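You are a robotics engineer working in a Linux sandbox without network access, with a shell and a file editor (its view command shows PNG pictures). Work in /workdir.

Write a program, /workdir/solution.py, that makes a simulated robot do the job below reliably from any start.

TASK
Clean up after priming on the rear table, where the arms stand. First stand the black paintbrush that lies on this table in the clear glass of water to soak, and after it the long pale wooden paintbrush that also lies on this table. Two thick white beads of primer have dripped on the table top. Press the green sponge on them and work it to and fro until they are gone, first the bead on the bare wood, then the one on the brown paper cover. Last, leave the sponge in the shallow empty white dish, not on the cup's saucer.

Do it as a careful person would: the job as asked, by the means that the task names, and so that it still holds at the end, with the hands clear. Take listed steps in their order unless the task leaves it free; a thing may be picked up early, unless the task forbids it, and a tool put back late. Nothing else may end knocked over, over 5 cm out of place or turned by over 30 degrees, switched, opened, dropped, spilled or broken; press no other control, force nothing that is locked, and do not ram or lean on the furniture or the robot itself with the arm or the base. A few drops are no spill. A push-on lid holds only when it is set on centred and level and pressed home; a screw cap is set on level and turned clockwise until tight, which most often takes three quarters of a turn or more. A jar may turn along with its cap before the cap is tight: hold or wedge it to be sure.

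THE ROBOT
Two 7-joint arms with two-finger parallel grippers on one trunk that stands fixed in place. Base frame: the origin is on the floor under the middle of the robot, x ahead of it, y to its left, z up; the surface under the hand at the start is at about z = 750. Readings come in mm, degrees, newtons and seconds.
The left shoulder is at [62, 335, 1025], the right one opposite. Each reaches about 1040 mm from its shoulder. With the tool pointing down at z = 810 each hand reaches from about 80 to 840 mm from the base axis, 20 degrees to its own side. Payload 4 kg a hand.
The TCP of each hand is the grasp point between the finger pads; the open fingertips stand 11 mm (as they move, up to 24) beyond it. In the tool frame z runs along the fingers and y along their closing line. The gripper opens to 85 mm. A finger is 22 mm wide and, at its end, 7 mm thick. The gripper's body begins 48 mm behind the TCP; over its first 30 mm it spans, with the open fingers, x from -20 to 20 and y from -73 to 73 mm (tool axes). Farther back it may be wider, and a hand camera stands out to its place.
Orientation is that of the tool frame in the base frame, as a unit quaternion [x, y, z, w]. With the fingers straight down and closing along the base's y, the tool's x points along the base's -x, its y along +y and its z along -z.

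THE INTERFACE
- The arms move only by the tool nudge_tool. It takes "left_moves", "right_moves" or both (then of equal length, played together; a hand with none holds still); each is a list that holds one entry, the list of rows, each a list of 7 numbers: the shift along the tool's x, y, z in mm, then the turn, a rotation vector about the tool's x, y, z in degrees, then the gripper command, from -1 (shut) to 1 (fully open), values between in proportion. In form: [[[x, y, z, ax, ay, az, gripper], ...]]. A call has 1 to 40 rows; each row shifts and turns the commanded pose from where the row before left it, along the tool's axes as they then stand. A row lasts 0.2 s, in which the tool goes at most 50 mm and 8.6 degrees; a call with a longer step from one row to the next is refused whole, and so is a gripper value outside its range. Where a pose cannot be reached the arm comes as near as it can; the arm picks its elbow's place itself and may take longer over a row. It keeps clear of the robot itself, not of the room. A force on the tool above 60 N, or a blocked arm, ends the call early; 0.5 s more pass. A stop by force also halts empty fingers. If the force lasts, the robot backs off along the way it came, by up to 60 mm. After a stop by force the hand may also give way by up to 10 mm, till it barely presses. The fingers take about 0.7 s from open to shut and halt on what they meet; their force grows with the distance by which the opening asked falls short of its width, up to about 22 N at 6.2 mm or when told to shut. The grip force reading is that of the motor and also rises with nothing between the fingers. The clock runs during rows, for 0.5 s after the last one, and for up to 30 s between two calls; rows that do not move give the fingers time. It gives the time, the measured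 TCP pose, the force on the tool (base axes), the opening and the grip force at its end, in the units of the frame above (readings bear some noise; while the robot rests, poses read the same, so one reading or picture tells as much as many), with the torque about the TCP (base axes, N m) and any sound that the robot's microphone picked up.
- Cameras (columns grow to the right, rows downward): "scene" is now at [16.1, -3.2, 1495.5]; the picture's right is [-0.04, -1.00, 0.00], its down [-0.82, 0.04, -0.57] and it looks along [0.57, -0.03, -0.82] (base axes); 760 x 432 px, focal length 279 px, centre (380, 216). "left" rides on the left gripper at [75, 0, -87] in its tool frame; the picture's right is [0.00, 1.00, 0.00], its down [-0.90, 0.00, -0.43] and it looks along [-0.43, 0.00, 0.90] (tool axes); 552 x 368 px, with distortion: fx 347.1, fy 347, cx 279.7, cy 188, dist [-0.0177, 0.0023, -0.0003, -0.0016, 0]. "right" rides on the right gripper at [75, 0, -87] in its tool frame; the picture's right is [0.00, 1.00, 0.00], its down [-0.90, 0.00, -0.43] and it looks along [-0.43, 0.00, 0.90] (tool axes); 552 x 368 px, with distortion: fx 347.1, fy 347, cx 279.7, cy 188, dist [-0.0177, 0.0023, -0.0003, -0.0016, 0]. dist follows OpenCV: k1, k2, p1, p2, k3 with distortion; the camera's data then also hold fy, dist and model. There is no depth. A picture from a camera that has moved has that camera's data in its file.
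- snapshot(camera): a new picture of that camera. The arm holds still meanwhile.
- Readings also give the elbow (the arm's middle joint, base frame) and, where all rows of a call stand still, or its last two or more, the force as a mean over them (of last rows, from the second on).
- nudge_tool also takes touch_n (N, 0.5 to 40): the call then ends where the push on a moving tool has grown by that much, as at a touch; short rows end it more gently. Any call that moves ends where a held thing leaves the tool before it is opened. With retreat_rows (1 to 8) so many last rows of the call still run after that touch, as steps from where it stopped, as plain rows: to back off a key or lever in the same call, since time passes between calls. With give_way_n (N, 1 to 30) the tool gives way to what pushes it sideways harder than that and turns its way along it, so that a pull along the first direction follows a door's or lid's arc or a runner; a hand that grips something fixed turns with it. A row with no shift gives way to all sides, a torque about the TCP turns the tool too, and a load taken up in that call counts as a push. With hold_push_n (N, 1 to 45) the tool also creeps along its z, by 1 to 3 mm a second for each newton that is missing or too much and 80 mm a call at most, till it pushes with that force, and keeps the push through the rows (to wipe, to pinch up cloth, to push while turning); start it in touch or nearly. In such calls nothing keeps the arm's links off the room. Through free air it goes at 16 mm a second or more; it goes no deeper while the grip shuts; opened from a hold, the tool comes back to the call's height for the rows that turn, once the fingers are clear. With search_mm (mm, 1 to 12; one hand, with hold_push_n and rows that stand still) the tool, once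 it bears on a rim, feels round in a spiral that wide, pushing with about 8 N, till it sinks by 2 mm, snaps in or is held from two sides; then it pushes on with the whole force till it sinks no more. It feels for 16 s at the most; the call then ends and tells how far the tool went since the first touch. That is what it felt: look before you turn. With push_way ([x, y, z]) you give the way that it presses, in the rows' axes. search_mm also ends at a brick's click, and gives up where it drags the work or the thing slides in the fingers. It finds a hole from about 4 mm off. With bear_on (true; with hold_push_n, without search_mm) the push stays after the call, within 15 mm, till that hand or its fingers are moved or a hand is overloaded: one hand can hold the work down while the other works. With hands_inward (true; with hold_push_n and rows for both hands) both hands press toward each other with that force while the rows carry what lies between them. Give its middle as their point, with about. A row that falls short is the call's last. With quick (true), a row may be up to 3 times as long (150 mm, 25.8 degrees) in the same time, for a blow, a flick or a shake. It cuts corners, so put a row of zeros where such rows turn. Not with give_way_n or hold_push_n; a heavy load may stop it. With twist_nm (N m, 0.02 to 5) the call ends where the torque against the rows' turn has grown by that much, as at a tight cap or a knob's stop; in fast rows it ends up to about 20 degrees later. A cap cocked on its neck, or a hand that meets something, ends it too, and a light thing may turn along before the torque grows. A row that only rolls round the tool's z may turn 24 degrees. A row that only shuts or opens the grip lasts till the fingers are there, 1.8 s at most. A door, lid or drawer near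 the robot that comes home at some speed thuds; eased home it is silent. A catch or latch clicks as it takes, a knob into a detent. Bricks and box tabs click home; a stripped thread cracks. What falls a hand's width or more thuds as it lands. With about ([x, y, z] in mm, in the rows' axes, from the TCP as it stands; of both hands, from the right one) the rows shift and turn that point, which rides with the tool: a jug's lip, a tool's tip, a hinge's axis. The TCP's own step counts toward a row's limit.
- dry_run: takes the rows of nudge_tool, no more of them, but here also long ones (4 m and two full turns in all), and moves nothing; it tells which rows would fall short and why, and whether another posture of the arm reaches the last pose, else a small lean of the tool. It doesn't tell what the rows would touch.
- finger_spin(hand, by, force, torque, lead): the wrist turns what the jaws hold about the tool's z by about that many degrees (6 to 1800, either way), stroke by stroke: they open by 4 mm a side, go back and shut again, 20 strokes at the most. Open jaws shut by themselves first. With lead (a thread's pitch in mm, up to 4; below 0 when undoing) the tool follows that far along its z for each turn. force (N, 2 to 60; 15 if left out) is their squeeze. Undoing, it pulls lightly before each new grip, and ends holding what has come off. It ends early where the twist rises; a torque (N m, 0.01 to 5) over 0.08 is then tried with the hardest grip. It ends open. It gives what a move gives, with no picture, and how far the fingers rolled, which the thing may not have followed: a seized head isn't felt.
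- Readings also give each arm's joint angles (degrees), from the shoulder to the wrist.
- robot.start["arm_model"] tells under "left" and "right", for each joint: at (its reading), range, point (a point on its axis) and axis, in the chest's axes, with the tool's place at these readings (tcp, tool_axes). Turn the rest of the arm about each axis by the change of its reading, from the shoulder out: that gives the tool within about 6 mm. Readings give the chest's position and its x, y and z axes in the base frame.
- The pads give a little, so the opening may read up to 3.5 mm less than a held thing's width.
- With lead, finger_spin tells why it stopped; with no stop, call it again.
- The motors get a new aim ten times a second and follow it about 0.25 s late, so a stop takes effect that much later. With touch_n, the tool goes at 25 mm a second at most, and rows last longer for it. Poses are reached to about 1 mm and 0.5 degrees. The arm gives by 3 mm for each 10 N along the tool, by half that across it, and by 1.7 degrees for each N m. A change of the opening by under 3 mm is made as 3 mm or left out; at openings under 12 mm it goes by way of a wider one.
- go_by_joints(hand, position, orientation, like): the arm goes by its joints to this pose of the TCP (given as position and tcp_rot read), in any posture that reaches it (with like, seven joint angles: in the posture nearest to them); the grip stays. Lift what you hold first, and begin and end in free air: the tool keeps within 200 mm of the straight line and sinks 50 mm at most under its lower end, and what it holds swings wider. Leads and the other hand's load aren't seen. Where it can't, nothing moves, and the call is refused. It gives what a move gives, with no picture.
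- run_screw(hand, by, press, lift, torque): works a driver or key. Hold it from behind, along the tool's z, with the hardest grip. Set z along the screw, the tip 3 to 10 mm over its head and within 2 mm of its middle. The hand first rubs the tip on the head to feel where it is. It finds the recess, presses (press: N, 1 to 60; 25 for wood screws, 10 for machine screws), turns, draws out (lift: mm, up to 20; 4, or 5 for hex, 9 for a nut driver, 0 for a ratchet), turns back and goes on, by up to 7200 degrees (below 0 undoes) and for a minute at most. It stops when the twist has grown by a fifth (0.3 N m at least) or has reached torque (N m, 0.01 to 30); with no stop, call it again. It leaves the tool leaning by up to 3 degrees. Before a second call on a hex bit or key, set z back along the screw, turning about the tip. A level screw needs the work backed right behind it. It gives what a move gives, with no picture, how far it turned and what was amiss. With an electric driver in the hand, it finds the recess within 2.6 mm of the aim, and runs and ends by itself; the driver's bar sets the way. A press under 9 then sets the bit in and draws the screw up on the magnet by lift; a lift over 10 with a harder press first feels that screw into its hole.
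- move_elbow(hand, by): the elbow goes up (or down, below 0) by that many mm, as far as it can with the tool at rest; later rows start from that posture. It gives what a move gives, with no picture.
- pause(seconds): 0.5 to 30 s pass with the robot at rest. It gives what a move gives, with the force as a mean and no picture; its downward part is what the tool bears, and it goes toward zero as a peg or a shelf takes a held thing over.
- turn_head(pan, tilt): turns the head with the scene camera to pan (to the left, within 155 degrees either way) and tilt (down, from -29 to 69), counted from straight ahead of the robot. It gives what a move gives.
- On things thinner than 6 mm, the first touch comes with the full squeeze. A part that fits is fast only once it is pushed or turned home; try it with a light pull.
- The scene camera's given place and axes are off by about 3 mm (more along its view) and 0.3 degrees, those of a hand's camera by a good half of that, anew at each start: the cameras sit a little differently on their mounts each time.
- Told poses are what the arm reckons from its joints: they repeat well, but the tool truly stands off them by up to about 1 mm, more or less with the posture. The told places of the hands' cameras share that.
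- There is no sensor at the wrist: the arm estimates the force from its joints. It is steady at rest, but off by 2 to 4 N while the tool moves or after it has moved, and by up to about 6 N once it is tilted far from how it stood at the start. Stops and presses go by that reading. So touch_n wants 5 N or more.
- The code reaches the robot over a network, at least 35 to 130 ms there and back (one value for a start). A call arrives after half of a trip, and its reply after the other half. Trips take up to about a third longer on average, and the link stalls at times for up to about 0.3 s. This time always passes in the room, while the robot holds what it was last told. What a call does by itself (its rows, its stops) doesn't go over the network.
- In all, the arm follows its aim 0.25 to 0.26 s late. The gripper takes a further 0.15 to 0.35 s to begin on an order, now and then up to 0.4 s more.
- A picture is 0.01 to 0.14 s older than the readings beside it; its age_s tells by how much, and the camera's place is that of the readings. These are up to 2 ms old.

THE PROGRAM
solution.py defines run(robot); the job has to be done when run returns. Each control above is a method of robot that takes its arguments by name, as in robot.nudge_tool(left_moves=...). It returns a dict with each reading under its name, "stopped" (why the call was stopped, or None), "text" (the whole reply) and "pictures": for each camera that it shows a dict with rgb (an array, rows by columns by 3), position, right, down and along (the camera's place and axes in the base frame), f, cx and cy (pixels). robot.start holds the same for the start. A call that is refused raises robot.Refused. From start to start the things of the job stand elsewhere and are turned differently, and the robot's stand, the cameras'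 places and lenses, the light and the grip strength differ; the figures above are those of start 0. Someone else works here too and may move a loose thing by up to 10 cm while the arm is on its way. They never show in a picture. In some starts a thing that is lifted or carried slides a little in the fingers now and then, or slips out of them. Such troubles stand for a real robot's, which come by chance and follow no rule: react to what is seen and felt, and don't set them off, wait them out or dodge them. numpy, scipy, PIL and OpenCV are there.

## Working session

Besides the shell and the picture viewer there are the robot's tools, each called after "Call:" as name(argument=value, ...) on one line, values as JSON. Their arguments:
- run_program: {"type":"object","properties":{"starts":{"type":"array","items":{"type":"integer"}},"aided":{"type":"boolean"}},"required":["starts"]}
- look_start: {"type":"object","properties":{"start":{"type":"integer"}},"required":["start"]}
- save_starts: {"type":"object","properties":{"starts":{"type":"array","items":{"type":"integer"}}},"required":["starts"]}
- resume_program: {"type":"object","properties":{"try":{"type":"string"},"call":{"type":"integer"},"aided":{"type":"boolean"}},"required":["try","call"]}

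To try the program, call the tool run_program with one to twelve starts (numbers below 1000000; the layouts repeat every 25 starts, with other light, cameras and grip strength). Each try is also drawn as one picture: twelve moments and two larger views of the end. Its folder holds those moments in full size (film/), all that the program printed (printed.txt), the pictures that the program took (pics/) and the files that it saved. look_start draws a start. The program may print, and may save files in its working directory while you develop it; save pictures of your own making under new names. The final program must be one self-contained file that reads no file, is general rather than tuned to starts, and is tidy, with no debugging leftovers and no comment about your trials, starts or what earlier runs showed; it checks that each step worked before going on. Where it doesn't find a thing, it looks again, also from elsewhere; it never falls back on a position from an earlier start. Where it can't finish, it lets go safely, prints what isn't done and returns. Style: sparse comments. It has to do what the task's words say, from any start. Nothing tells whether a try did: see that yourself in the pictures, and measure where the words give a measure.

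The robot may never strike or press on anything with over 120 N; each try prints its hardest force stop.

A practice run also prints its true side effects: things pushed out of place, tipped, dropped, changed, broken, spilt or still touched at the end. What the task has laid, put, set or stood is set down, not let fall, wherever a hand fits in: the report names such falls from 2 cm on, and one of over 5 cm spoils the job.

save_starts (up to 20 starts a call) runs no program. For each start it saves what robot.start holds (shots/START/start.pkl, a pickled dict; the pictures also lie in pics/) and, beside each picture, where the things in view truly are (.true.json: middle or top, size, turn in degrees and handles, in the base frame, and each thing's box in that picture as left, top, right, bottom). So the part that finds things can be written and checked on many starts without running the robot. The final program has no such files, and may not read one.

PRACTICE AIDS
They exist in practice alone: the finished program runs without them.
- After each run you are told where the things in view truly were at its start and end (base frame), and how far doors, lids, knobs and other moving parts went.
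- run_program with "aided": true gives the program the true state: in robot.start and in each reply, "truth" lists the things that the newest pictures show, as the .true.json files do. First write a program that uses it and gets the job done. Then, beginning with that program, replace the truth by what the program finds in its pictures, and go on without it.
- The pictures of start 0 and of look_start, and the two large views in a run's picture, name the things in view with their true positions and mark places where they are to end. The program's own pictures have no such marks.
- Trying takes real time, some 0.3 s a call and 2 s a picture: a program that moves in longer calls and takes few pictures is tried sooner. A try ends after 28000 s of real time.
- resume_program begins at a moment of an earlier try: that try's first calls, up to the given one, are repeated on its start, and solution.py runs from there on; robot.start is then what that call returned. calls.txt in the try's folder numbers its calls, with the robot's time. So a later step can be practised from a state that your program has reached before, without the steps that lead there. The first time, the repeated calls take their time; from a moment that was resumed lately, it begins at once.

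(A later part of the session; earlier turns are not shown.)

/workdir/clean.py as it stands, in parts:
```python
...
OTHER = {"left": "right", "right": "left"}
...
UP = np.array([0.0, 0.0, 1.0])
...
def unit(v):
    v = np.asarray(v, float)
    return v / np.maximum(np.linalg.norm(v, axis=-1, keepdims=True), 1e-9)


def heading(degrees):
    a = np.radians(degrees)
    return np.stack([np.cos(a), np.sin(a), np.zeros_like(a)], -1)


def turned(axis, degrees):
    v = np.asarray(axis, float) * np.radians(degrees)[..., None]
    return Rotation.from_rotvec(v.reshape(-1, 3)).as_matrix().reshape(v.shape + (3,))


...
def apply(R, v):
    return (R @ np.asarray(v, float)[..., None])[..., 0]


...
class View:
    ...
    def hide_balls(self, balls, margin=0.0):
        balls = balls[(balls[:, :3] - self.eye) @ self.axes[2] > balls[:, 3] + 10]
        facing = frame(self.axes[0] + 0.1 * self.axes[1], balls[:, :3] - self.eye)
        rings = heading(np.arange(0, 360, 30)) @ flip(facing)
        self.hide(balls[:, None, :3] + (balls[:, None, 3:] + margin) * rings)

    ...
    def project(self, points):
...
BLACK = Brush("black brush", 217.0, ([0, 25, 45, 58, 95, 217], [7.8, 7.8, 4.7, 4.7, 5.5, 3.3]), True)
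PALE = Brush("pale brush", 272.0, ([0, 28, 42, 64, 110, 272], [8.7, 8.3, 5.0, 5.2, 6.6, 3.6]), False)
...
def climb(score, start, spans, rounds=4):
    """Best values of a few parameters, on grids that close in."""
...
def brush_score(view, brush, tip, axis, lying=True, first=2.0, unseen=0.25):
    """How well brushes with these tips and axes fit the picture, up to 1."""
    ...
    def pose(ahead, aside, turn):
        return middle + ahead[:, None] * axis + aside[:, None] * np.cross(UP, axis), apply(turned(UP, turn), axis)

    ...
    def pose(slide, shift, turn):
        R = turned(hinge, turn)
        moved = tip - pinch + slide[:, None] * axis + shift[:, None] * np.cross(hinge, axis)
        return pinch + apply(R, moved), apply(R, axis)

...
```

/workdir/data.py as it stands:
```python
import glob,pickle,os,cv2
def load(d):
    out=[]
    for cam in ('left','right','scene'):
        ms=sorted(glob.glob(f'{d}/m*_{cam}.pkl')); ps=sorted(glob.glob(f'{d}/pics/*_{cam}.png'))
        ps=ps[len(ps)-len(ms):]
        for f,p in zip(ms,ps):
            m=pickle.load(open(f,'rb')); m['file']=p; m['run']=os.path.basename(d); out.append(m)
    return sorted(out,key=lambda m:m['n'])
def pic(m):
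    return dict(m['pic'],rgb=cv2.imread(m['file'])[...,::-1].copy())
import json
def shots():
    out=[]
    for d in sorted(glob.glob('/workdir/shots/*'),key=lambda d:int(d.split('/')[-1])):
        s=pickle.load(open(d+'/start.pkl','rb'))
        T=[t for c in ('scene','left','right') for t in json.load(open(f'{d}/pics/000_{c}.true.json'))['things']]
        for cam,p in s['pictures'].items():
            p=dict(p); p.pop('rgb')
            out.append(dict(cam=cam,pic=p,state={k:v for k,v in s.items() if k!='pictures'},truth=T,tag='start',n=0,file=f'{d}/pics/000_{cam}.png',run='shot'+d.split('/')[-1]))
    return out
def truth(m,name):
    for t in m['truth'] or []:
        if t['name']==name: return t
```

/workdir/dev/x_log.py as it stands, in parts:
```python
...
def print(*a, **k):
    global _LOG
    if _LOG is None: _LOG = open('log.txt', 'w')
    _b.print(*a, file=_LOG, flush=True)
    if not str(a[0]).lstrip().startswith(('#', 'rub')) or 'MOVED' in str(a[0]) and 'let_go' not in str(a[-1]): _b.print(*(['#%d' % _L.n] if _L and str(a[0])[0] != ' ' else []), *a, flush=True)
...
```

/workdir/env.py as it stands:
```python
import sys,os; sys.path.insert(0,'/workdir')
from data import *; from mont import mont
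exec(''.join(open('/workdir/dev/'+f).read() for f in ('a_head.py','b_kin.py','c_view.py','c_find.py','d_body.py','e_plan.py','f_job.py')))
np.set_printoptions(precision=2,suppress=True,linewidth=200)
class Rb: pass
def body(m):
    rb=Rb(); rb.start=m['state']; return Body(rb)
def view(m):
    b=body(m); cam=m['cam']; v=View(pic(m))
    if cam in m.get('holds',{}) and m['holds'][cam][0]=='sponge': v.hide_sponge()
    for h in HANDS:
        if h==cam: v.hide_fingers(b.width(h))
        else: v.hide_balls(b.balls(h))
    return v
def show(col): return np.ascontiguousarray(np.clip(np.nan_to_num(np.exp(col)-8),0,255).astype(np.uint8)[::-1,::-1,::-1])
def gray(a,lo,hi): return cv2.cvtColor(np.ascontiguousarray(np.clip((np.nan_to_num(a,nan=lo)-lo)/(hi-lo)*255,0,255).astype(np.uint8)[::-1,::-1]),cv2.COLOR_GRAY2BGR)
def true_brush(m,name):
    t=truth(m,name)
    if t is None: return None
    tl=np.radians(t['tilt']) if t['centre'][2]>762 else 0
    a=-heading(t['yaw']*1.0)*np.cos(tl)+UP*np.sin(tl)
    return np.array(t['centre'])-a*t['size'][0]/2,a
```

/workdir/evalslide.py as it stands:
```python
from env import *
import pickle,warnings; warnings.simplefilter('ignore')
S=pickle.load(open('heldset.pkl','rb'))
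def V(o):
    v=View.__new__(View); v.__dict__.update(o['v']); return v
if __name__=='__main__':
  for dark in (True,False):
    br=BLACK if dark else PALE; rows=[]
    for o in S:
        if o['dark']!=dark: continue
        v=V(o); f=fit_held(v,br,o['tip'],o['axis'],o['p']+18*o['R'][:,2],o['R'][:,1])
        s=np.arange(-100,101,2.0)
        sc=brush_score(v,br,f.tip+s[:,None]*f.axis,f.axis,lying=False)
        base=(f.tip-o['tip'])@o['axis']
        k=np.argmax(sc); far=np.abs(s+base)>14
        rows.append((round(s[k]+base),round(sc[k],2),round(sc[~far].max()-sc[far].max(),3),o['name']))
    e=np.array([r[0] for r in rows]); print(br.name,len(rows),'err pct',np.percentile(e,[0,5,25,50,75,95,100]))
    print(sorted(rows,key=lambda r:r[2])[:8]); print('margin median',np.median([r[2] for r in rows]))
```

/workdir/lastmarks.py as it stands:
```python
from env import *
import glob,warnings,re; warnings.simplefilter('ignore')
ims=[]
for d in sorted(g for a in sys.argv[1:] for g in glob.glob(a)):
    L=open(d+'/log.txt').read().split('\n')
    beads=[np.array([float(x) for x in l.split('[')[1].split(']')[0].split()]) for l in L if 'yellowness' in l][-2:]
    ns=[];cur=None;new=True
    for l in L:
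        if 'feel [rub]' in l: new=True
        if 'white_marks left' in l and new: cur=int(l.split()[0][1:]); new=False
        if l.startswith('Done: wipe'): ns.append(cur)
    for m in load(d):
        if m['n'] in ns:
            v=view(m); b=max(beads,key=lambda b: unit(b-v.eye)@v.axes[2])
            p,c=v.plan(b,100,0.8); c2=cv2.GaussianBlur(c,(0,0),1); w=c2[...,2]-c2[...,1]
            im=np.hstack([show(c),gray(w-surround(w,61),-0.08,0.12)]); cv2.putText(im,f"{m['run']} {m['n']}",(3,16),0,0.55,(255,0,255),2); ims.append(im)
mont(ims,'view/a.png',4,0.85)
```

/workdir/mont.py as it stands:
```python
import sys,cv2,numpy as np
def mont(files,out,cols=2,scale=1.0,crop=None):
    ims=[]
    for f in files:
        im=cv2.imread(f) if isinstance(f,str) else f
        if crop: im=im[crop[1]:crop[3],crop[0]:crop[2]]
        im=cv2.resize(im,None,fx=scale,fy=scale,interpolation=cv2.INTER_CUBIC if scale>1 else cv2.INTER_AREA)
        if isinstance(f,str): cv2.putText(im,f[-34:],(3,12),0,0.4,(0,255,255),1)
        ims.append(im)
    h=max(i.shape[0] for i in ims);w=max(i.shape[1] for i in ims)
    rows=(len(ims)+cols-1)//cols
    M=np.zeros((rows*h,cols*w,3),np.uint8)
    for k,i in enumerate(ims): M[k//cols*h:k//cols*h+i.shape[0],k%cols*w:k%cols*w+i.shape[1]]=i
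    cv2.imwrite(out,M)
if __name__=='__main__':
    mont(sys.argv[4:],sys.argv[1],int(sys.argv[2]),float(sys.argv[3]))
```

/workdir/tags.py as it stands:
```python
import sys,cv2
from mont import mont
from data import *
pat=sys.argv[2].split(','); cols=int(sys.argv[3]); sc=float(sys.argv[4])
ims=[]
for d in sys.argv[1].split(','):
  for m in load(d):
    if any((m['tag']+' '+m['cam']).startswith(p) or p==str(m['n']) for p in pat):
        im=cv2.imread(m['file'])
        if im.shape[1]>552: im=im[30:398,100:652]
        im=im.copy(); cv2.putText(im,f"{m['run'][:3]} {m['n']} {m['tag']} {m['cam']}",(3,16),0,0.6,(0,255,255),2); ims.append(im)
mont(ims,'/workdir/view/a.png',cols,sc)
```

Call:
run_program(starts=[40,41,42,43,44,45,46,47,48,49,68,70], aided=true)

```text
start 40: the program ran to its end; ended at 352 s after 164 calls; force stops 0; side effects: none; picture: runs/014_start40/film.png
truly, at the start (base frame, mm): flat paintbrush middle [836.0, 16.0, 755.0], turned 21.0 degrees; brush water glass middle [558.0, 353.0, 796.0], turned -12.0 degrees; bristle paintbrush middle [594.0, -194.0, 756.0], turned 87.0 degrees; sponge middle [489.0, -64.0, 766.0]; drip dish middle [332.0, -477.0, 758.0], turned -94.0 degrees; plastic wrapping film middle [508.0, 130.0, 754.0], its own corners [[670.0, 76.0, 758.0], [592.0, 279.0, 754.0], [354.0, 174.0, 762.0], [425.0, 21.0, 782.0]], 90% lying open
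truly, at the end (base frame, mm): flat paintbrush middle [551.0, 319.0, 849.0], turned 78.0 degrees; brush water glass middle [558.0, 353.0, 796.0], turned -12.0 degrees; bristle paintbrush middle [566.0, 403.0, 875.0], turned -109.0 degrees; sponge middle [331.0, -480.0, 778.0]; drip dish middle [332.0, -477.0, 758.0], turned -94.0 degrees
truly, parts that move: easel prop leg turns from 0 (shut) to 43 (open) degrees: 42.7 at the start, 42.7 to 42.7 on the way, 42.7 at the end; glasses case lid turns from 0 (shut) to 95 (open) degrees: -0 at the start, -0 to -0 on the way, -0 at the end
#14 Done: find the two beads
#54 Done: stand the black brush in the glass
#92 Done: stand the pale brush in the glass
#120 Done: wipe the bead off the wood
#140 Done: wipe the bead off the paper
#154 Done: leave the sponge in the dish
#164 Done: check the brushes and clear the hands
#164 time 351.9 calls 164

start 41: the program ran to its end; ended at 391 s after 189 calls; force stops 0; side effects: none; picture: runs/014_start41/film.png
truly, at the start (base frame, mm): flat paintbrush middle [551.0, -112.0, 755.0], turned 177.0 degrees; brush water glass middle [435.0, 258.0, 796.0], turned -25.0 degrees; bristle paintbrush middle [464.0, -301.0, 756.0], turned 87.0 degrees; sponge middle [383.0, -146.0, 766.0]; drip dish middle [313.0, -286.0, 758.0], turned 120.0 degrees; plastic wrapping film middle [458.0, 30.0, 754.0], its own corners [[620.0, -24.0, 758.0], [542.0, 180.0, 754.0], [304.0, 74.0, 762.0], [375.0, -79.0, 782.0]], 90% lying open
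truly, at the end (base frame, mm): flat paintbrush middle [426.0, 292.0, 849.0], turned -70.0 degrees; brush water glass middle [435.0, 258.0, 796.0], turned -25.0 degrees; bristle paintbrush middle [478.0, 230.0, 875.0], turned 155.0 degrees; sponge middle [315.0, -284.0, 779.0]; drip dish middle [313.0, -286.0, 758.0], turned 120.0 degrees
truly, parts that move: glasses case lid turns from 0 (shut) to 95 (open) degrees: -0 at the start, -0 to -0 on the way, -0 at the end; easel prop leg turns from 0 (shut) to 43 (open) degrees: 42.7 at the start, 42.7 to 42.7 on the way, 42.7 at the end
#14 Done: find the two beads
#57 Done: stand the black brush in the glass
#96 Done: stand the pale brush in the glass
#132 Done: wipe the bead off the wood
#165 Done: wipe the bead off the paper
#178 Done: leave the sponge in the dish
#189 Done: check the brushes and clear the hands
#189 time 391.2 calls 189

start 42: the program ran to its end; ended at 330 s after 161 calls; force stops 0; side effects: none; picture: runs/014_start42/film.png
truly, at the start (base frame, mm): flat paintbrush middle [748.0, 360.0, 755.0], turned 30.0 degrees; brush water glass middle [571.0, 351.0, 796.0], turned 159.0 degrees; bristle paintbrush middle [562.0, -231.0, 756.0], turned 90.0 degrees; sponge middle [491.0, -101.0, 766.0]; drip dish middle [467.0, -546.0, 758.0], turned 92.0 degrees; glass pebble middle [326.0, -65.0, 753.0], turned -110.0 degrees
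truly, at the end (base frame, mm): flat paintbrush middle [576.0, 317.0, 850.0], turned 103.0 degrees; brush water glass middle [571.0, 351.0, 796.0], turned 159.0 degrees; bristle paintbrush middle [569.0, 402.0, 875.0], turned -79.0 degrees; sponge middle [468.0, -548.0, 779.0]; drip dish middle [467.0, -546.0, 758.0], turned 92.0 degrees
truly, parts that move: glasses case lid turns from 0 (shut) to 95 (open) degrees: -0 at the start, -0 to -0 on the way, -0 at the end; easel prop leg turns from 0 (shut) to 43 (open) degrees: 42.7 at the start, 42.7 to 42.7 on the way, 42.7 at the end
#14 Done: find the two beads
#54 Done: stand the black brush in the glass
#92 Done: stand the pale brush in the glass
#128 Done: wipe the bead off the wood
#138 Done: wipe the bead off the paper
#151 Done: leave the sponge in the dish
#161 Done: check the brushes and clear the hands
#161 time 329.9 calls 161

start 43: the program ran to its end; ended at 400 s after 185 calls; force stops 0; side effects: none; picture: runs/014_start43/film.png
truly, at the start (base frame, mm): flat paintbrush middle [816.0, -53.0, 755.0], turned 68.0 degrees; brush water glass middle [681.0, 281.0, 796.0], turned 30.0 degrees; bristle paintbrush middle [531.0, -425.0, 756.0], turned 2.0 degrees; sponge middle [474.0, -340.0, 766.0]; drip dish middle [389.0, -551.0, 758.0], turned -20.0 degrees; plastic wrapping film middle [558.0, -20.0, 754.0], its own corners [[720.0, -74.0, 758.0], [642.0, 130.0, 754.0], [404.0, 24.0, 762.0], [475.0, -129.0, 782.0]], 90% lying open
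truly, at the end (base frame, mm): flat paintbrush middle [713.0, 266.0, 849.0], turned 151.0 degrees; brush water glass middle [681.0, 281.0, 796.0], turned 30.0 degrees; bristle paintbrush middle [636.0, 305.0, 875.0], turned -37.0 degrees; sponge middle [391.0, -551.0, 779.0]; drip dish middle [389.0, -551.0, 758.0], turned -20.0 degrees
truly, parts that move: easel prop leg turns from 0 (shut) to 43 (open) degrees: 42.7 at the start, 42.7 to 42.7 on the way, 42.7 at the end; glasses case lid turns from 0 (shut) to 95 (open) degrees: -0 at the start, -0 to -0 on the way, -0 at the end
#15 Done: find the two beads
#58 Done: stand the black brush in the glass
#95 Done: stand the pale brush in the glass
#141 Done: wipe the bead off the wood
#161 Done: wipe the bead off the paper
#174 Done: leave the sponge in the dish
#185 Done: check the brushes and clear the hands
#185 time 399.7 calls 185

start 44: the program ran to its end; ended at 398 s after 185 calls; force stops 0; side effects: none; picture: runs/014_start44/film.png
truly, at the start (base frame, mm): flat paintbrush middle [815.0, -148.0, 755.0], turned -98.0 degrees; brush water glass middle [512.0, 283.0, 796.0], turned 174.0 degrees; bristle paintbrush middle [567.0, -445.0, 756.0], turned 90.0 degrees; sponge middle [487.0, -200.0, 766.0]; drip dish middle [461.0, -464.0, 758.0], turned -112.0 degrees; plastic wrapping film middle [558.0, -20.0, 754.0], its own corners [[720.0, -74.0, 758.0], [642.0, 129.0, 754.0], [404.0, 24.0, 762.0], [475.0, -129.0, 782.0]], 90% lying open
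truly, at the end (base frame, mm): flat paintbrush middle [493.0, 313.0, 849.0], turned -57.0 degrees; brush water glass middle [512.0, 283.0, 796.0], turned 174.0 degrees; bristle paintbrush middle [477.0, 319.0, 878.0], turned -61.0 degrees; sponge middle [465.0, -463.0, 779.0]; drip dish middle [461.0, -464.0, 758.0], turned -112.0 degrees
truly, parts that move: easel prop leg turns from 0 (shut) to 43 (open) degrees: 42.7 at the start, 42.7 to 42.7 on the way, 42.7 at the end; glasses case lid turns from 0 (shut) to 95 (open) degrees: -0 at the start, -0 to -0 on the way, -0 at the end
#15 Done: find the two beads
#57 Done: stand the black brush in the glass
#96 Done: stand the pale brush in the glass
#142 Done: wipe the bead off the wood
#162 Done: wipe the bead off the paper
#175 Done: leave the sponge in the dish
#185 Done: check the brushes and clear the hands
#185 time 397.5 calls 185

start 45: the program ran to its end; ended at 353 s after 175 calls; force stops 0; side effects: none; picture: runs/014_start45/film.png
truly, at the start (base frame, mm): flat paintbrush middle [802.0, -121.0, 755.0], turned -160.0 degrees; brush water glass middle [612.0, 298.0, 796.0], turned 106.0 degrees; bristle paintbrush middle [577.0, -299.0, 756.0], turned -91.0 degrees; sponge middle [445.0, -363.0, 766.0]; drip dish middle [378.0, -574.0, 758.0], turned 29.0 degrees; plastic wrapping film middle [508.0, 30.0, 754.0], its own corners [[670.0, -24.0, 758.0], [592.0, 179.0, 754.0], [354.0, 74.0, 762.0], [425.0, -79.0, 782.0]], 90% lying open
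truly, at the end (base frame, mm): flat paintbrush middle [616.0, 333.0, 849.0], turned -91.0 degrees; brush water glass middle [612.0, 298.0, 796.0], turned 106.0 degrees; bristle paintbrush middle [621.0, 247.0, 876.0], turned 108.0 degrees; sponge middle [379.0, -576.0, 779.0]; drip dish middle [378.0, -574.0, 758.0], turned 29.0 degrees
truly, parts that move: easel prop leg turns from 0 (shut) to 43 (open) degrees: 42.7 at the start, 42.7 to 42.7 on the way, 42.7 at the end; glasses case lid turns from 0 (shut) to 95 (open) degrees: -0 at the start, -0 to -0 on the way, -0 at the end
#14 Done: find the two beads
#56 Done: stand the black brush in the glass
#95 Done: stand the pale brush in the glass
#142 Done: wipe the bead off the wood
#152 Done: wipe the bead off the paper
#165 Done: leave the sponge in the dish
#175 Done: check the brushes and clear the hands
#175 time 353.4 calls 175

start 46: the program ran to its end; ended at 407 s after 207 calls; force stops 0; side effects: none; picture: runs/014_start46/film.png
truly, at the start (base frame, mm): flat paintbrush middle [722.0, 11.0, 755.0], turned -131.0 degrees; brush water glass middle [408.0, 246.0, 796.0], turned 76.0 degrees; bristle paintbrush middle [485.0, -512.0, 756.0], turned 94.0 degrees; sponge middle [280.0, -303.0, 766.0]; drip dish middle [339.0, -478.0, 758.0], turned -144.0 degrees; plastic wrapping film middle [458.0, 30.0, 754.0], its own corners [[620.0, -24.0, 758.0], [542.0, 180.0, 754.0], [304.0, 74.0, 762.0], [375.0, -79.0, 782.0]], 90% lying open
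truly, at the end (base frame, mm): flat paintbrush middle [423.0, 279.0, 854.0], turned -94.0 degrees; brush water glass middle [408.0, 246.0, 796.0], turned 77.0 degrees; bristle paintbrush middle [453.0, 222.0, 873.0], turned 152.0 degrees; sponge middle [338.0, -481.0, 779.0]; drip dish middle [339.0, -479.0, 758.0], turned -144.0 degrees
truly, parts that move: easel prop leg turns from 0 (shut) to 43 (open) degrees: 42.7 at the start, 42.7 to 42.7 on the way, 42.7 at the end; glasses case lid turns from 0 (shut) to 95 (open) degrees: -0 at the start, -0 to -0 on the way, -0 at the end
#15 Done: find the two beads
#56 Done: stand the black brush in the glass
#127 Done: stand the pale brush in the glass
#163 Done: wipe the bead off the wood
#183 Done: wipe the bead off the paper
#196 Done: leave the sponge in the dish
#207 Done: check the brushes and clear the hands
#207 time 407.1 calls 207

start 47: the program ran to its end; ended at 350 s after 172 calls; force stops 0; side effects: none; picture: runs/014_start47/film.png
truly, at the start (base frame, mm): flat paintbrush middle [751.0, 224.0, 755.0], turned -174.0 degrees; brush water glass middle [611.0, 321.0, 796.0], turned 103.0 degrees; bristle paintbrush middle [673.0, -378.0, 756.0], turned -171.0 degrees; sponge middle [346.0, -355.0, 766.0]; drip dish middle [500.0, -586.0, 758.0], turned 30.0 degrees; plastic wrapping film middle [558.0, 30.0, 754.0], its own corners [[720.0, -24.0, 758.0], [642.0, 180.0, 754.0], [404.0, 74.0, 762.0], [475.0, -79.0, 782.0]], 90% lying open
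truly, at the end (base frame, mm): flat paintbrush middle [606.0, 356.0, 849.0], turned -86.0 degrees; brush water glass middle [611.0, 321.0, 796.0], turned 103.0 degrees; bristle paintbrush middle [636.0, 277.0, 875.0], turned 110.0 degrees; sponge middle [501.0, -587.0, 779.0]; drip dish middle [500.0, -586.0, 758.0], turned 30.0 degrees
truly, parts that move: glasses case lid turns from 0 (shut) to 95 (open) degrees: -0 at the start, -0 to -0 on the way, -0 at the end; easel prop leg turns from 0 (shut) to 43 (open) degrees: 42.7 at the start, 42.7 to 42.7 on the way, 42.7 at the end
#14 Done: find the two beads
#55 Done: stand the black brush in the glass
#93 Done: stand the pale brush in the glass
#129 Done: wipe the bead off the wood
#149 Done: wipe the bead off the paper
#162 Done: leave the sponge in the dish
#172 Done: check the brushes and clear the hands
#172 time 350.2 calls 172

start 48: the program ran to its end; ended at 352 s after 172 calls; force stops 0; side effects: none; picture: runs/014_start48/film.png
truly, at the start (base frame, mm): flat paintbrush middle [698.0, 224.0, 755.0], turned -17.0 degrees; brush water glass middle [384.0, 212.0, 796.0], turned -82.0 degrees; bristle paintbrush middle [538.0, -149.0, 756.0], turned 2.0 degrees; sponge middle [284.0, -295.0, 766.0]; drip dish middle [311.0, -505.0, 758.0], turned -14.0 degrees; plastic wrapping film middle [458.0, -20.0, 754.0], its own corners [[620.0, -74.0, 758.0], [542.0, 129.0, 754.0], [304.0, 24.0, 762.0], [375.0, -129.0, 782.0]], 90% lying open
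truly, at the end (base frame, mm): flat paintbrush middle [383.0, 248.0, 850.0], turned -96.0 degrees; brush water glass middle [384.0, 212.0, 796.0], turned -82.0 degrees; bristle paintbrush middle [401.0, 262.0, 876.0], turned -100.0 degrees; sponge middle [314.0, -505.0, 779.0]; drip dish middle [311.0, -505.0, 758.0], turned -14.0 degrees
truly, parts that move: easel prop leg turns from 0 (shut) to 43 (open) degrees: 42.7 at the start, 42.7 to 42.7 on the way, 42.7 at the end; glasses case lid turns from 0 (shut) to 95 (open) degrees: -0 at the start, -0 to -0 on the way, -0 at the end
#14 Done: find the two beads
#54 Done: stand the black brush in the glass
#102 Done: stand the pale brush in the glass
#138 Done: wipe the bead off the wood
#148 Done: wipe the bead off the paper
#161 Done: leave the sponge in the dish
#172 Done: check the brushes and clear the hands
#172 time 352.0 calls 172

start 49: the program ran to its end; ended at 338 s after 164 calls; force stops 0; side effects: none; picture: runs/014_start49/film.png
truly, at the start (base frame, mm): flat paintbrush middle [772.0, -114.0, 755.0], turned -61.0 degrees; brush water glass middle [430.0, 213.0, 796.0], turned 106.0 degrees; bristle paintbrush middle [403.0, -292.0, 756.0], turned 75.0 degrees; sponge middle [525.0, -434.0, 766.0]; drip dish middle [271.0, -564.0, 758.0], turned -119.0 degrees; plastic wrapping film middle [458.0, -20.0, 754.0], its own corners [[620.0, -74.0, 758.0], [542.0, 129.0, 754.0], [304.0, 24.0, 762.0], [375.0, -129.0, 782.0]], 90% lying open; coffee cup middle [598.0, -633.0, 783.0], turned -55.0 degrees; saucer middle [591.0, -623.0, 760.0], turned 90.0 degrees
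truly, at the end (base frame, mm): flat paintbrush middle [411.0, 243.0, 849.0], turned -59.0 degrees; brush water glass middle [430.0, 213.0, 796.0], turned 106.0 degrees; bristle paintbrush middle [469.0, 181.0, 883.0], turned 124.0 degrees; sponge middle [274.0, -562.0, 778.0]; drip dish middle [271.0, -564.0, 758.0], turned -119.0 degrees
truly, parts that move: easel prop leg turns from 0 (shut) to 43 (open) degrees: 42.7 at the start, 42.7 to 42.7 on the way, 42.7 at the end; glasses case lid turns from 0 (shut) to 95 (open) degrees: -0 at the start, -0 to -0 on the way, -0 at the end
#14 Done: find the two beads
#56 Done: stand the black brush in the glass
#95 Done: stand the pale brush in the glass
#131 Done: wipe the bead off the wood
#141 Done: wipe the bead off the paper
#154 Done: leave the sponge in the dish
#164 Done: check the brushes and clear the hands
#164 time 337.7 calls 164

start 68: the program ran to its end; ended at 393 s after 184 calls; force stops 0; side effects: none; picture: runs/014_start68/film.png
truly, at the start (base frame, mm): flat paintbrush middle [816.0, -53.0, 755.0], turned 68.0 degrees; brush water glass middle [681.0, 281.0, 796.0], turned 30.0 degrees; bristle paintbrush middle [531.0, -425.0, 756.0], turned 2.0 degrees; sponge middle [474.0, -340.0, 766.0]; drip dish middle [389.0, -551.0, 758.0], turned -20.0 degrees; plastic wrapping film middle [558.0, -20.0, 754.0], its own corners [[720.0, -74.0, 758.0], [642.0, 130.0, 754.0], [404.0, 24.0, 762.0], [475.0, -129.0, 782.0]], 90% lying open
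truly, at the end (base frame, mm): flat paintbrush middle [714.0, 271.0, 850.0], turned 156.0 degrees; brush water glass middle [681.0, 281.0, 796.0], turned 30.0 degrees; bristle paintbrush middle [639.0, 310.0, 874.0], turned -41.0 degrees; sponge middle [392.0, -556.0, 776.0]; drip dish middle [389.0, -551.0, 758.0], turned -20.0 degrees
truly, parts that move: easel prop leg turns from 0 (shut) to 43 (open) degrees: 42.7 at the start, 42.7 to 42.7 on the way, 42.7 at the end; glasses case lid turns from 0 (shut) to 95 (open) degrees: -0 at the start, -0 to -0 on the way, -0 at the end
#15 Done: find the two beads
#57 Done: stand the black brush in the glass
#95 Done: stand the pale brush in the glass
#141 Done: wipe the bead off the wood
#161 Done: wipe the bead off the paper
#174 Done: leave the sponge in the dish
#184 Done: check the brushes and clear the hands
#184 time 392.6 calls 184

start 70: the program ran to its end; ended at 367 s after 176 calls; force stops 0; side effects: none; picture: runs/014_start70/film.png
truly, at the start (base frame, mm): flat paintbrush middle [802.0, -121.0, 755.0], turned -160.0 degrees; brush water glass middle [612.0, 298.0, 796.0], turned 107.0 degrees; bristle paintbrush middle [577.0, -299.0, 756.0], turned -91.0 degrees; sponge middle [445.0, -363.0, 766.0]; drip dish middle [378.0, -574.0, 758.0], turned 29.0 degrees; plastic wrapping film middle [508.0, 30.0, 754.0], its own corners [[670.0, -24.0, 758.0], [592.0, 180.0, 754.0], [354.0, 74.0, 762.0], [425.0, -79.0, 782.0]], 90% lying open
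truly, at the end (base frame, mm): flat paintbrush middle [613.0, 333.0, 849.0], turned -90.0 degrees; brush water glass middle [612.0, 298.0, 796.0], turned 107.0 degrees; bristle paintbrush middle [633.0, 252.0, 875.0], turned 125.0 degrees; sponge middle [377.0, -571.0, 779.0]; drip dish middle [378.0, -573.0, 758.0], turned 29.0 degrees
truly, parts that move: easel prop leg turns from 0 (shut) to 43 (open) degrees: 42.7 at the start, 42.7 to 42.7 on the way, 42.7 at the end; glasses case lid turns from 0 (shut) to 95 (open) degrees: -0 at the start, -0 to -0 on the way, -0 at the end
#15 Done: find the two beads
#57 Done: stand the black brush in the glass
#96 Done: stand the pale brush in the glass
#142 Done: wipe the bead off the wood
#152 Done: wipe the bead off the paper
#165 Done: leave the sponge in the dish
#176 Done: check the brushes and clear the hands
#176 time 367.2 calls 176
```

```bash
cd /workdir && python - <<'E'
import sys,glob; sys.path.insert(0,'/workdir')
from data import *
import numpy as np
rows=[]
for d in sorted(glob.glob('runs/009*')+glob.glob('runs/01[0134]*')):
    M=load(d); last={}
    for m in M:
        for t in m['truth'] or []: last[t['name']]=t
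    b,p=last['flat paintbrush'],last['bristle paintbrush']
    rows.append((max(b['foot_top_z'][0],p['foot_top_z'][0]),d[5:],b['foot_top_z'],b['tilt'],p['foot_top_z'],p['tilt']))
for r in sorted(rows)[-10:]: print(*r)
print(last['brush water glass'])
E
sed -n '/Done: stand the black/,/Done: stand the pale/p' runs/014_start49/log.txt | cut -c1-240; sed -n '/Done: stand the black/,/Done: stand the pale/p' runs/014_start46/log.txt | cut -c1-240;  python lastmarks.py 'runs/014*'; cp view/a.png view/b.png; python tags.py runs/014_start49,runs/014_start46 "standing,stand:pale" 4 0.8
```

```text
760.0 014_start46 [760.0, 948.0] 57 [759.0, 986.0] 54
760.0 014_start49 [759.0, 939.0] 53 [760.0, 1005.0] 70
761.0 009_start32 [759.0, 940.0] 53 [761.0, 991.0] 57
761.0 010_start39 [759.0, 940.0] 53 [761.0, 992.0] 58
761.0 011_start64 [759.0, 940.0] 53 [761.0, 992.0] 58
761.0 014_start41 [759.0, 939.0] 53 [761.0, 990.0] 56
761.0 014_start45 [759.0, 939.0] 53 [761.0, 990.0] 56
762.0 014_start48 [759.0, 941.0] 54 [762.0, 991.0] 56
763.0 013_start18 [759.0, 940.0] 53 [763.0, 991.0] 57
763.0 013_start20 [759.0, 939.0] 53 [763.0, 991.0] 56
{'name': 'brush water glass', 'centre': [612.0, 298.0, 796.0], 'size': [80.0, 78.0, 92.0], 'yaw': 107.0, 'tilt': 0, 'foot_top_z': [750.0, 842.0]}
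Done: stand the black brush in the glass
  #59 go_by_joints
#62 t=127 confirm pale brush guess (0.57 [ 402.1 -283.1  755.5] 75/0) -> (0.89 [ 404.8 -292.   755.5] 76/0) true [403.0, -292.0, 756.0] 75.0 [748.0, 764.0]
#68 t=140 feel [pick] left 4.2 F [-0.5, -0.6, 0.3] touch
#74 t=154 fit_lying pinch6 (0.68 [ 402.5 -293.   755.5] 76/0) along 2 dist 400
#74 t=154 fit_lying pinch105 (0.67 [ 403.1 -290.9  755.5] 76/0) along -0 dist 400
#74 t=154 pick right 10 {'for_glass': True} z [   0.5    0.4 -100. ] y 0 fit 0.69 tip [158.    0.   19.8] w 12.9 true [404.0, -292.0, 756.0] 75.0 [748.0, 764.0]
#80 t=166 fit_held 0.69 dtip [-2.8 -0.7  2.1] mid [475.9 166.7 998.6] (0.69 [445.7 216.5 875.7] 121/65) nominal [476.8 167.3 996.8] side 0.97 w [12.9] true [476.0, 167.0, 998.0] 122.0 [870.0, 1125.0]
#81 t=173 feel [stand] left 1.6 F [1.7, -0.5, -2.4] 
#86 NO ROUTE right park dry runs 0 goals 7 q [ 70.3  59.  -26.9  96.1 100.9  95.8   9.2]
  #89 go_by_joints
#92 t=194 confirm glass guess (0.64 [429. 214. 841.] -180/0) -> (0.49 [428.7 213.8 841. ] -180/0) true [430.0, 213.0, 796.0] 106.0 [750.0, 842.0]
#95 t=198 fit_standing black brush mid [410.2 243.8 849.1] (0.88 [442.1 190.7 760. ] -59/55) true [411.0, 243.0, 849.0] -59.0 [759.0, 939.0]
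#95 t=198 fit_standing pale brush mid [467.7 182.8 875.2] (0.50 [426.4 242.2 760. ] 125/58) true [469.0, 181.0, 883.0] 124.0 [760.0, 1005.0]
Done: stand the pale brush in the glass
Done: stand the black brush in the glass
#61 t=120 confirm pale brush guess (0.59 [ 493.7 -511.3  755.5] 94/0) -> (0.82 [ 485.6 -511.1  755.5] 94/0) true [485.0, -512.0, 756.0] 94.0 [748.0, 764.0]
#67 t=133 feel [pick] left 4.0 F [-1.6, -0.5, -0.2] touch
#73 t=147 fit_lying pinch6 (0.66 [ 487.6 -512.4  755.5] 95/0) along 4 dist 501
#73 t=147 fit_lying pinch105 (0.65 [ 487.3 -512.2  755.5] 94/0) along 3 dist 501
#73 t=147 pick right 10 {'for_glass': True} z [  -0.3    0.6 -100. ] y 0 fit 0.75 tip [-157.3   -0.8   19.8] w 13.0 true [488.0, -511.0, 756.0] 95.0 [748.0, 764.0]
#79 t=161 fit_held 0.52 dtip [35.4 29.9 29.8] mid [ 429.6  319.5 1037.2] (0.52 [433.7 288.1 904.9] -83/77) nominal [427.1 308.  998.3] side 0.59 w [12.2] true [429.0, 309.0, 1000.0] -87.0 [866.0, 1134.0]
#84 t=167 fit_held 0.61 dtip [ 0.4 -0.4 -1.7] mid [392.3 309.8 994.9] (0.61 [392.5 253.1 871.3] -90/65) nominal [391.7 310.  996.7] side 0.58 w [12.2] true [390.0, 292.0, 963.0] -92.0 [836.0, 1090.0]
#85 t=172 feel [stand] left 36.9 F [-0.3, 2.8, -0.5] touch
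#87 t=175 feel [stand] left 37.2 F [0.6, -0.1, -1.2] touch
#93 t=181 fit_held 0.62 dtip [  7.2   3.7 -13.2] mid [408.9 306.8 988. ] (0.62 [401.6 258.9 860.9] -99/69) nominal [409.6 310.5 997.4] side 0.49 w [11.2] true [404.0, 293.0, 964.0] -102.0 [835.0, 1093.0]
#98 t=185 fit_held 0.50 dtip [1.2 1.6 3.5] mid [ 425.8  311.  1000.5] (0.50 [397.7 261.8 876.8] -120/65) nominal [424.7 309.4 997. ] side 0.56 w [11.2] true [415.0, 296.0, 974.0] -123.0 [848.0, 1100.0]
#99 t=189 feel [stand] left 64.5 F [-0.1, 0.7, -1.9] touch
#101 t=192 feel [stand] left 58.5 F [-0.9, 1.3, -2.0] touch
#107 t=201 fit_held 0.69 dtip [-20.8   2.4 -19.4] mid [447.6 218.7 975.6] (0.69 [388.  232.4 854.1] 167/63) nominal [464.2 216.2 996.9] side 0.73 w [11.2] true [448.0, 219.0, 974.0] 167.0 [849.0, 1099.0]
#112 t=207 fit_held 0.74 dtip [ 2.1 -0.6  1.8] mid [477.7 206.1 991.6] (0.74 [416.5 242.5 875.7] 149/58) nominal [476.  206.8 989.6] side 0.84 w [11.2] true [476.0, 207.0, 988.0] 150.0 [869.0, 1107.0]
#113 t=214 feel [stand] left 2.0 F [-1.0, 0.8, 1.1] 
  #121 go_by_joints
#124 t=236 confirm glass guess (0.59 [407.5 248.  841. ] -180/0) -> (0.46 [407.9 246.9 841. ] -180/0) true [408.0, 246.0, 796.0] 77.0 [750.0, 842.0]
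#127 t=239 fit_standing black brush mid [421.7 278.8 848.7] (0.86 [417.7 216.4 760. ] -94/55) true [423.0, 279.0, 854.0] -94.0 [760.0, 948.0]
#127 t=239 fit_standing pale brush mid [453.1 223.3 878.4] (0.38 [393.4 253.4 760. ] 153/61) true [453.0, 222.0, 873.0] 152.0 [759.0, 986.0]
Done: stand the pale brush in the glass
```

View /workdir/view/a.png

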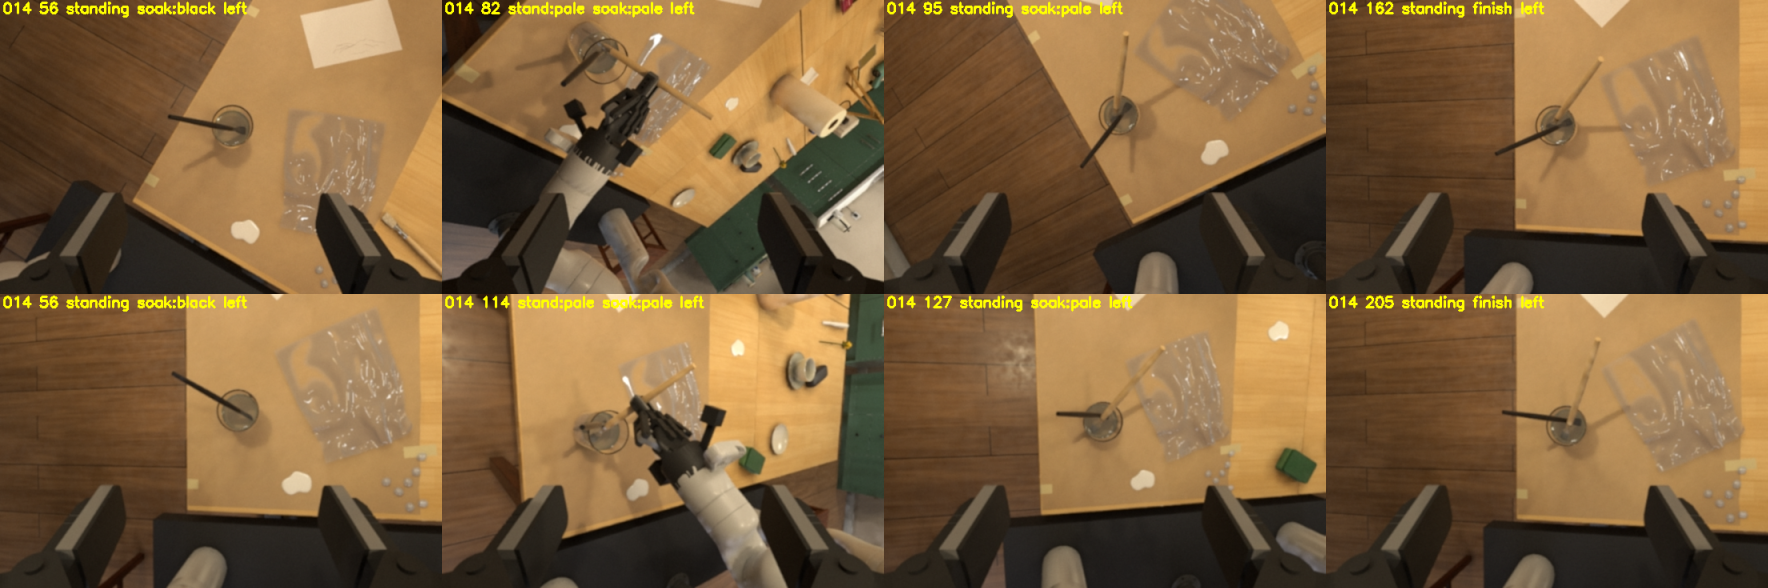

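```bash
cd /workdir && cat heldset.py; cat evalslide4.py | head -50; cat > t_held.py <<'E'
from env import *
import warnings; warnings.simplefilter('ignore')
ims=[]
for m in load('runs/014_start46'):
    if m['n'] in (79,84):
        b=body(m); hand=next(iter(m['holds'])); p,R=b.pose(hand); L=m['load'][hand]
        axis=R@unit(L[-1,:3]-L[0,:3]); tip=p+R@L[0,:3]-7*axis
        v=view(m)
        for rod in m['rods'].values(): v.hide_balls(rod,2)
        sl=np.arange(-45,46,5.0)
        print([round(float(climb(lambda a,b_:brush_score(v,PALE,tip+s*axis+a[:,None]*np.cross(R[:,1],axis),apply(turned(R[:,1],b_),axis),lying=False),[0,0],(6,2),3)[0]),2) for s in sl])
        im=cv2.imread(m['file']); im2=np.ascontiguousarray(np.clip(np.nan_to_num(np.exp(v.image)-8),0,255).astype(np.uint8)[...,::-1])
        for q in v.project(tip+np.outer([0,272],axis)): cv2.circle(im2,tuple(int(x) for x in q),2,(255,0,0),-1)
        ims+=[im,im2]
mont(ims,'view/a.png',2,1.4)
E
python t_held.py
```

```text
from env import *
import glob,pickle,warnings; warnings.simplefilter('ignore')
out=[]
for d in sorted(glob.glob('runs/00[789]*')+glob.glob('runs/01*')):
    if not os.path.exists(d+'/log.txt'): continue
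    for m in load(d):
        if m['tag'].startswith('watch') and m['cam']!='scene':
            hand=OTHER[m['cam']]
            if hand not in m['holds']: continue
            name=m['holds'][hand][0]; br=BLACK if name==BLACK.name else PALE
            t=true_brush(m,'flat paintbrush' if br.dark else 'bristle paintbrush')
            if t is None: continue
            v=view(m)
            for rod in m['rods'].values(): v.hide_balls(rod,2)
            p,R=body(m).pose(hand)
            L=m['load'][hand]; ax=R@unit(L[-1,:3]-L[0,:3]); c=np.array(truth(m,'flat paintbrush' if br.dark else 'bristle paintbrush')['centre'],float)
            mid=p+R@(L[0,:3]+(br.length/2-7)*unit(L[-1,:3]-L[0,:3])); off=c-mid
            if np.linalg.norm(off-(off@ax)*ax)>7: print('skip',m['run'],m['n'],off); continue
            t=(mid+(off@ax)*ax-ax*br.length/2,ax)
            out.append(dict(v=(v.__dict__),dark=br.dark,tip=t[0],axis=t[1],p=p,R=R,name=f"{m['run']}#{m['n']}",file=m['file']))
pickle.dump(out,open('heldset.pkl','wb')); print(len(out),sum(o['dark'] for o in out))
from evalslide import *
src=open('dev/c_find.py').read(); src=src[src.index('def brush_score'):src.index('def fit_lying')]
def make(lam,sc,ends):
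    s=src.replace("    def sides(offset):","    if not lying:\n        inner = inner * (along > 60)\n\n    def sides(offset):")
    s=s.replace("[-8, -3, 3, 8]",str(ends))
    s=s.replace("    return np.where(beyond, np.maximum(fit, 0), fit) @ weight / weight[~beyond].sum()",
    f"""    step = [unlike(c[:, :, -6:-4].mean(2) - c[:, :, -4:-2].mean(2)).min(0) for c in (on, off)]
    end = np.nan_to_num(np.tanh((step[0] - step[1]) / {sc}), nan=0.3)
    return (1 - {lam}) * np.where(beyond, np.maximum(fit, 0), fit) @ weight / weight[~beyond].sum() + {lam} * end""")
    g=dict(globals()); exec(s,g); return g['brush_score']
F=[(o,fit_held(V(o),BLACK if o['dark'] else PALE,o['tip'],o['axis'],o['p']+18*o['R'][:,2],o['R'][:,1])) for o in S]
for cfg in ((0,.2,[-8,-3,3,8]),(.1,.2,[-8,-3,3,8]),(.15,.2,[-8,-3,3,8]),(.2,.2,[-8,-3,3,8]),(.15,.3,[-8,-3,3,8]),(.2,.3,[-8,-3,3,8]),(.25,.3,[-8,-3,3,8]),(.15,.2,[-8,-3,5,10]),(.2,.3,[-8,-3,5,10])):
  sc_=make(*cfg)
  for dark in (True,False):
    br=BLACK if dark else PALE; rows=[]
    for o,f in F:
        if o['dark']!=dark: continue
        tip=f.tip-((f.tip-o['tip'])@o['axis'])*f.axis
        s=np.arange(-100,101,2.0); sc=sc_(V(o),br,tip+s[:,None]*f.axis,f.axis,lying=False); k=np.argmax(sc)
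        rows.append((s[k],round(sc[k],2),round(sc[np.abs(s)<9].max()-sc[(np.abs(s)>15)].max(),3),o['name'][2:].replace('_start','s')))
    e=np.array([r[0] for r in rows]); print(cfg[:2],br.name[:4],np.percentile(e,[0,5,25,50,75,95,100]),'score',np.percentile([r[1] for r in rows],[0,10,50]),'margin',np.percentile([r[2] for r in rows],[10,50]).round(3),sorted(rows,key=lambda r:r[2])[:2])
[0.2, 0.21, 0.22, 0.2, 0.21, 0.22, 0.19, 0.19, 0.2, 0.19, 0.19, 0.17, 0.18, 0.17, 0.14, 0.18, 0.19, 0.22, 0.21]
[0.45, 0.48, 0.57, 0.57, 0.59, 0.59, 0.56, 0.54, 0.55, 0.59, 0.58, 0.6, 0.57, 0.55, 0.52, 0.52, 0.5, 0.48, 0.48]
```

View /workdir/view/a.png

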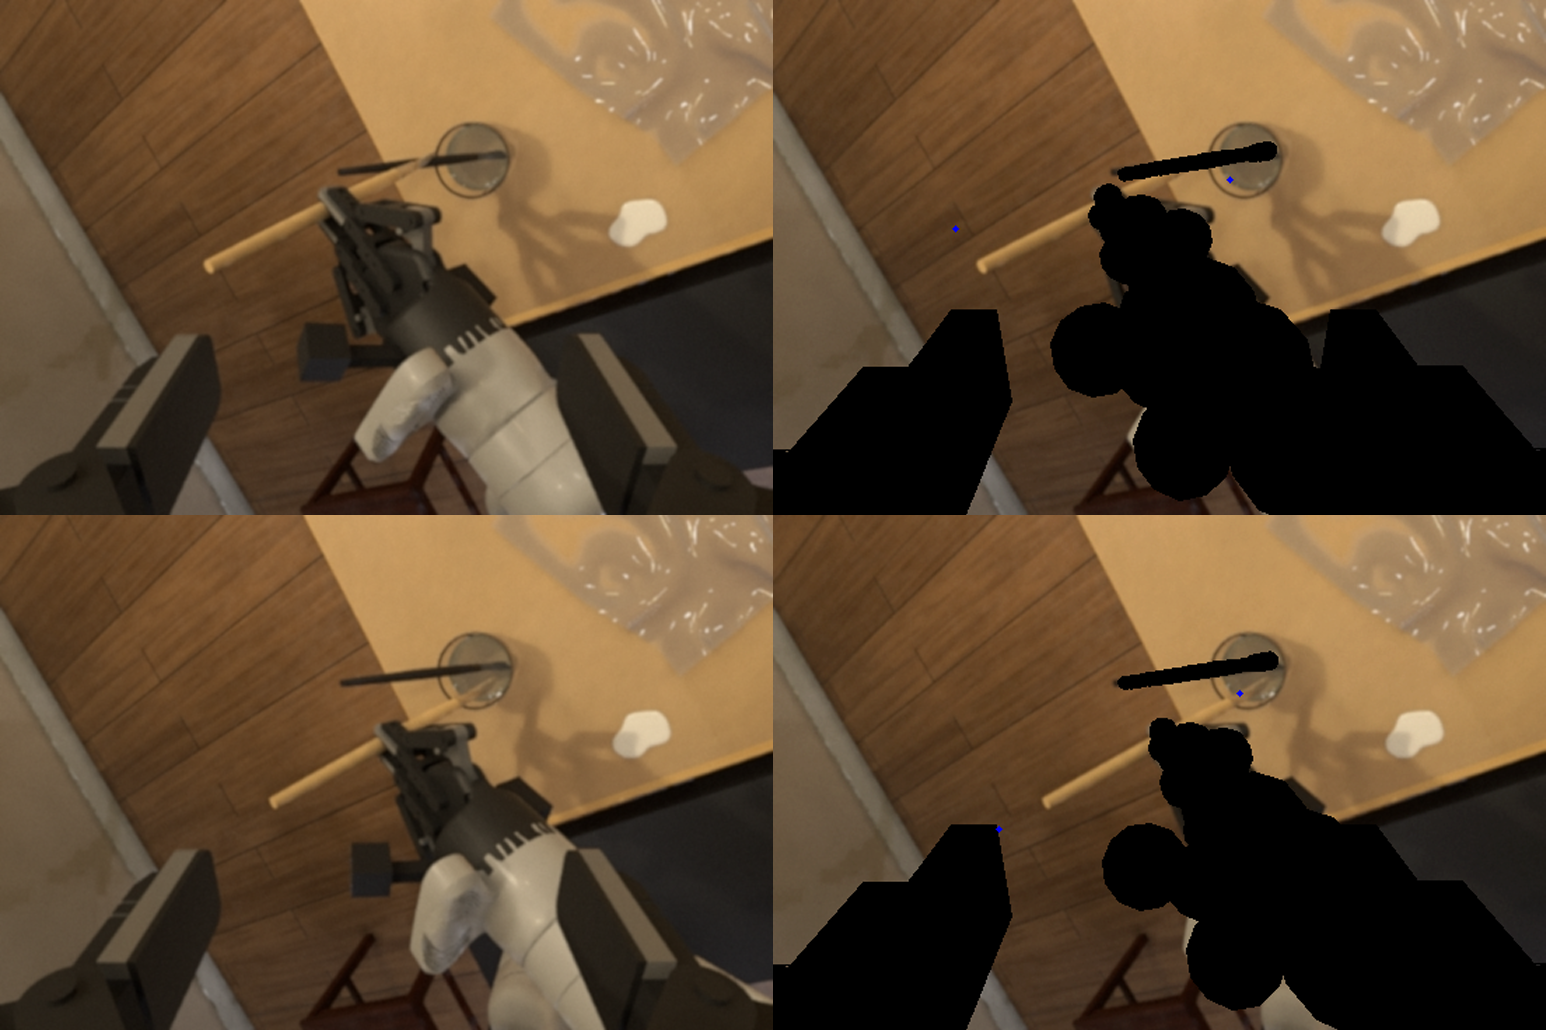

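```bash
cd /workdir && cat > heldset2.py <<'E'
from env import *
import glob,pickle,warnings; warnings.simplefilter('ignore')
out=[]
for d in sorted(glob.glob('runs/00[789]*')+glob.glob('runs/01*')):
    if not os.path.exists(d+'/log.txt'): continue
    first=None; prev=None
    for m in load(d):
        if m['tag'].startswith('watch') and m['cam']!='scene':
            hand=OTHER[m['cam']]
            if hand not in m['holds']: continue
            name=m['holds'][hand][0]; br=BLACK if name==BLACK.name else PALE
            tt=truth(m,'flat paintbrush' if br.dark else 'bristle paintbrush')
            if tt is None: continue
            v=view(m)
            for rod in m['rods'].values(): v.hide_balls(rod,2)
            p,R=body(m).pose(hand); key=(name,tuple(m['holds'][hand][1]))
            L=m['load'][hand]; new=key!=prev
            if new: first=L; prev=key
            ax0=R@unit(first[-1,:3]-first[0,:3]); tip0=p+R@first[0,:3]-7*ax0
            c=np.array(tt['centre'],float); lo,hi=tt['foot_top_z']
            tilt=np.radians(tt['tilt']); axis=-heading(tt['yaw']*1.0)*np.cos(tilt)+UP*np.sin(tilt)
            pinch=p+18*R[:,2]
            slide=(c-axis*br.length/2-pinch)@axis-(tip0-pinch)@ax0
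            turn=np.degrees(np.arctan2(np.cross(ax0,axis)@R[:,1],ax0@axis))
            v.image=v.image.astype(np.float16)
            out.append(dict(v=v.__dict__,dark=br.dark,tip0=tip0,ax0=ax0,tip=c-axis*br.length/2,axis=axis,p=p,R=R,name=f"{m['run']}#{m['n']}",file=m['file'],slide=slide,turn=turn,new=new))
pickle.dump(out,open('heldset.pkl','wb')); print(len(out),sum(o['dark'] for o in out))
for o in out:
    if o['new'] and (abs(o['slide'])>7 or abs(o['turn'])>6): print(o['name'],o['dark'],'%.0f %.0f'%(o['slide'],o['turn']))
print(np.percentile([o['slide'] for o in out if o['new']],[5,25,50,75,95]),sum(o['new'] for o in out))
E
python heldset2.py
```

```text
161 90
008_start1#72 False 8 -0
008_start13#73 False 8 -6
009_start32#67 False 60 0
009_start33#86 False -1 15
009_start34#115 False 0 -14
009_start35#35 True 2 24
010_start38#53 True -0 -8
011_start53#99 False 5 -14
011_start55#80 True -0 -20
013_start17#77 False -1 7
013_start18#237 False -10 6
014_start41#81 False -5 -6
014_start46#41 True -2 15
014_start46#79 False 3 20
014_start48#77 False 1 -20
014_start68#43 True -0 -10
[-3.04 -1.06  0.11  2.16  4.72] 115
```

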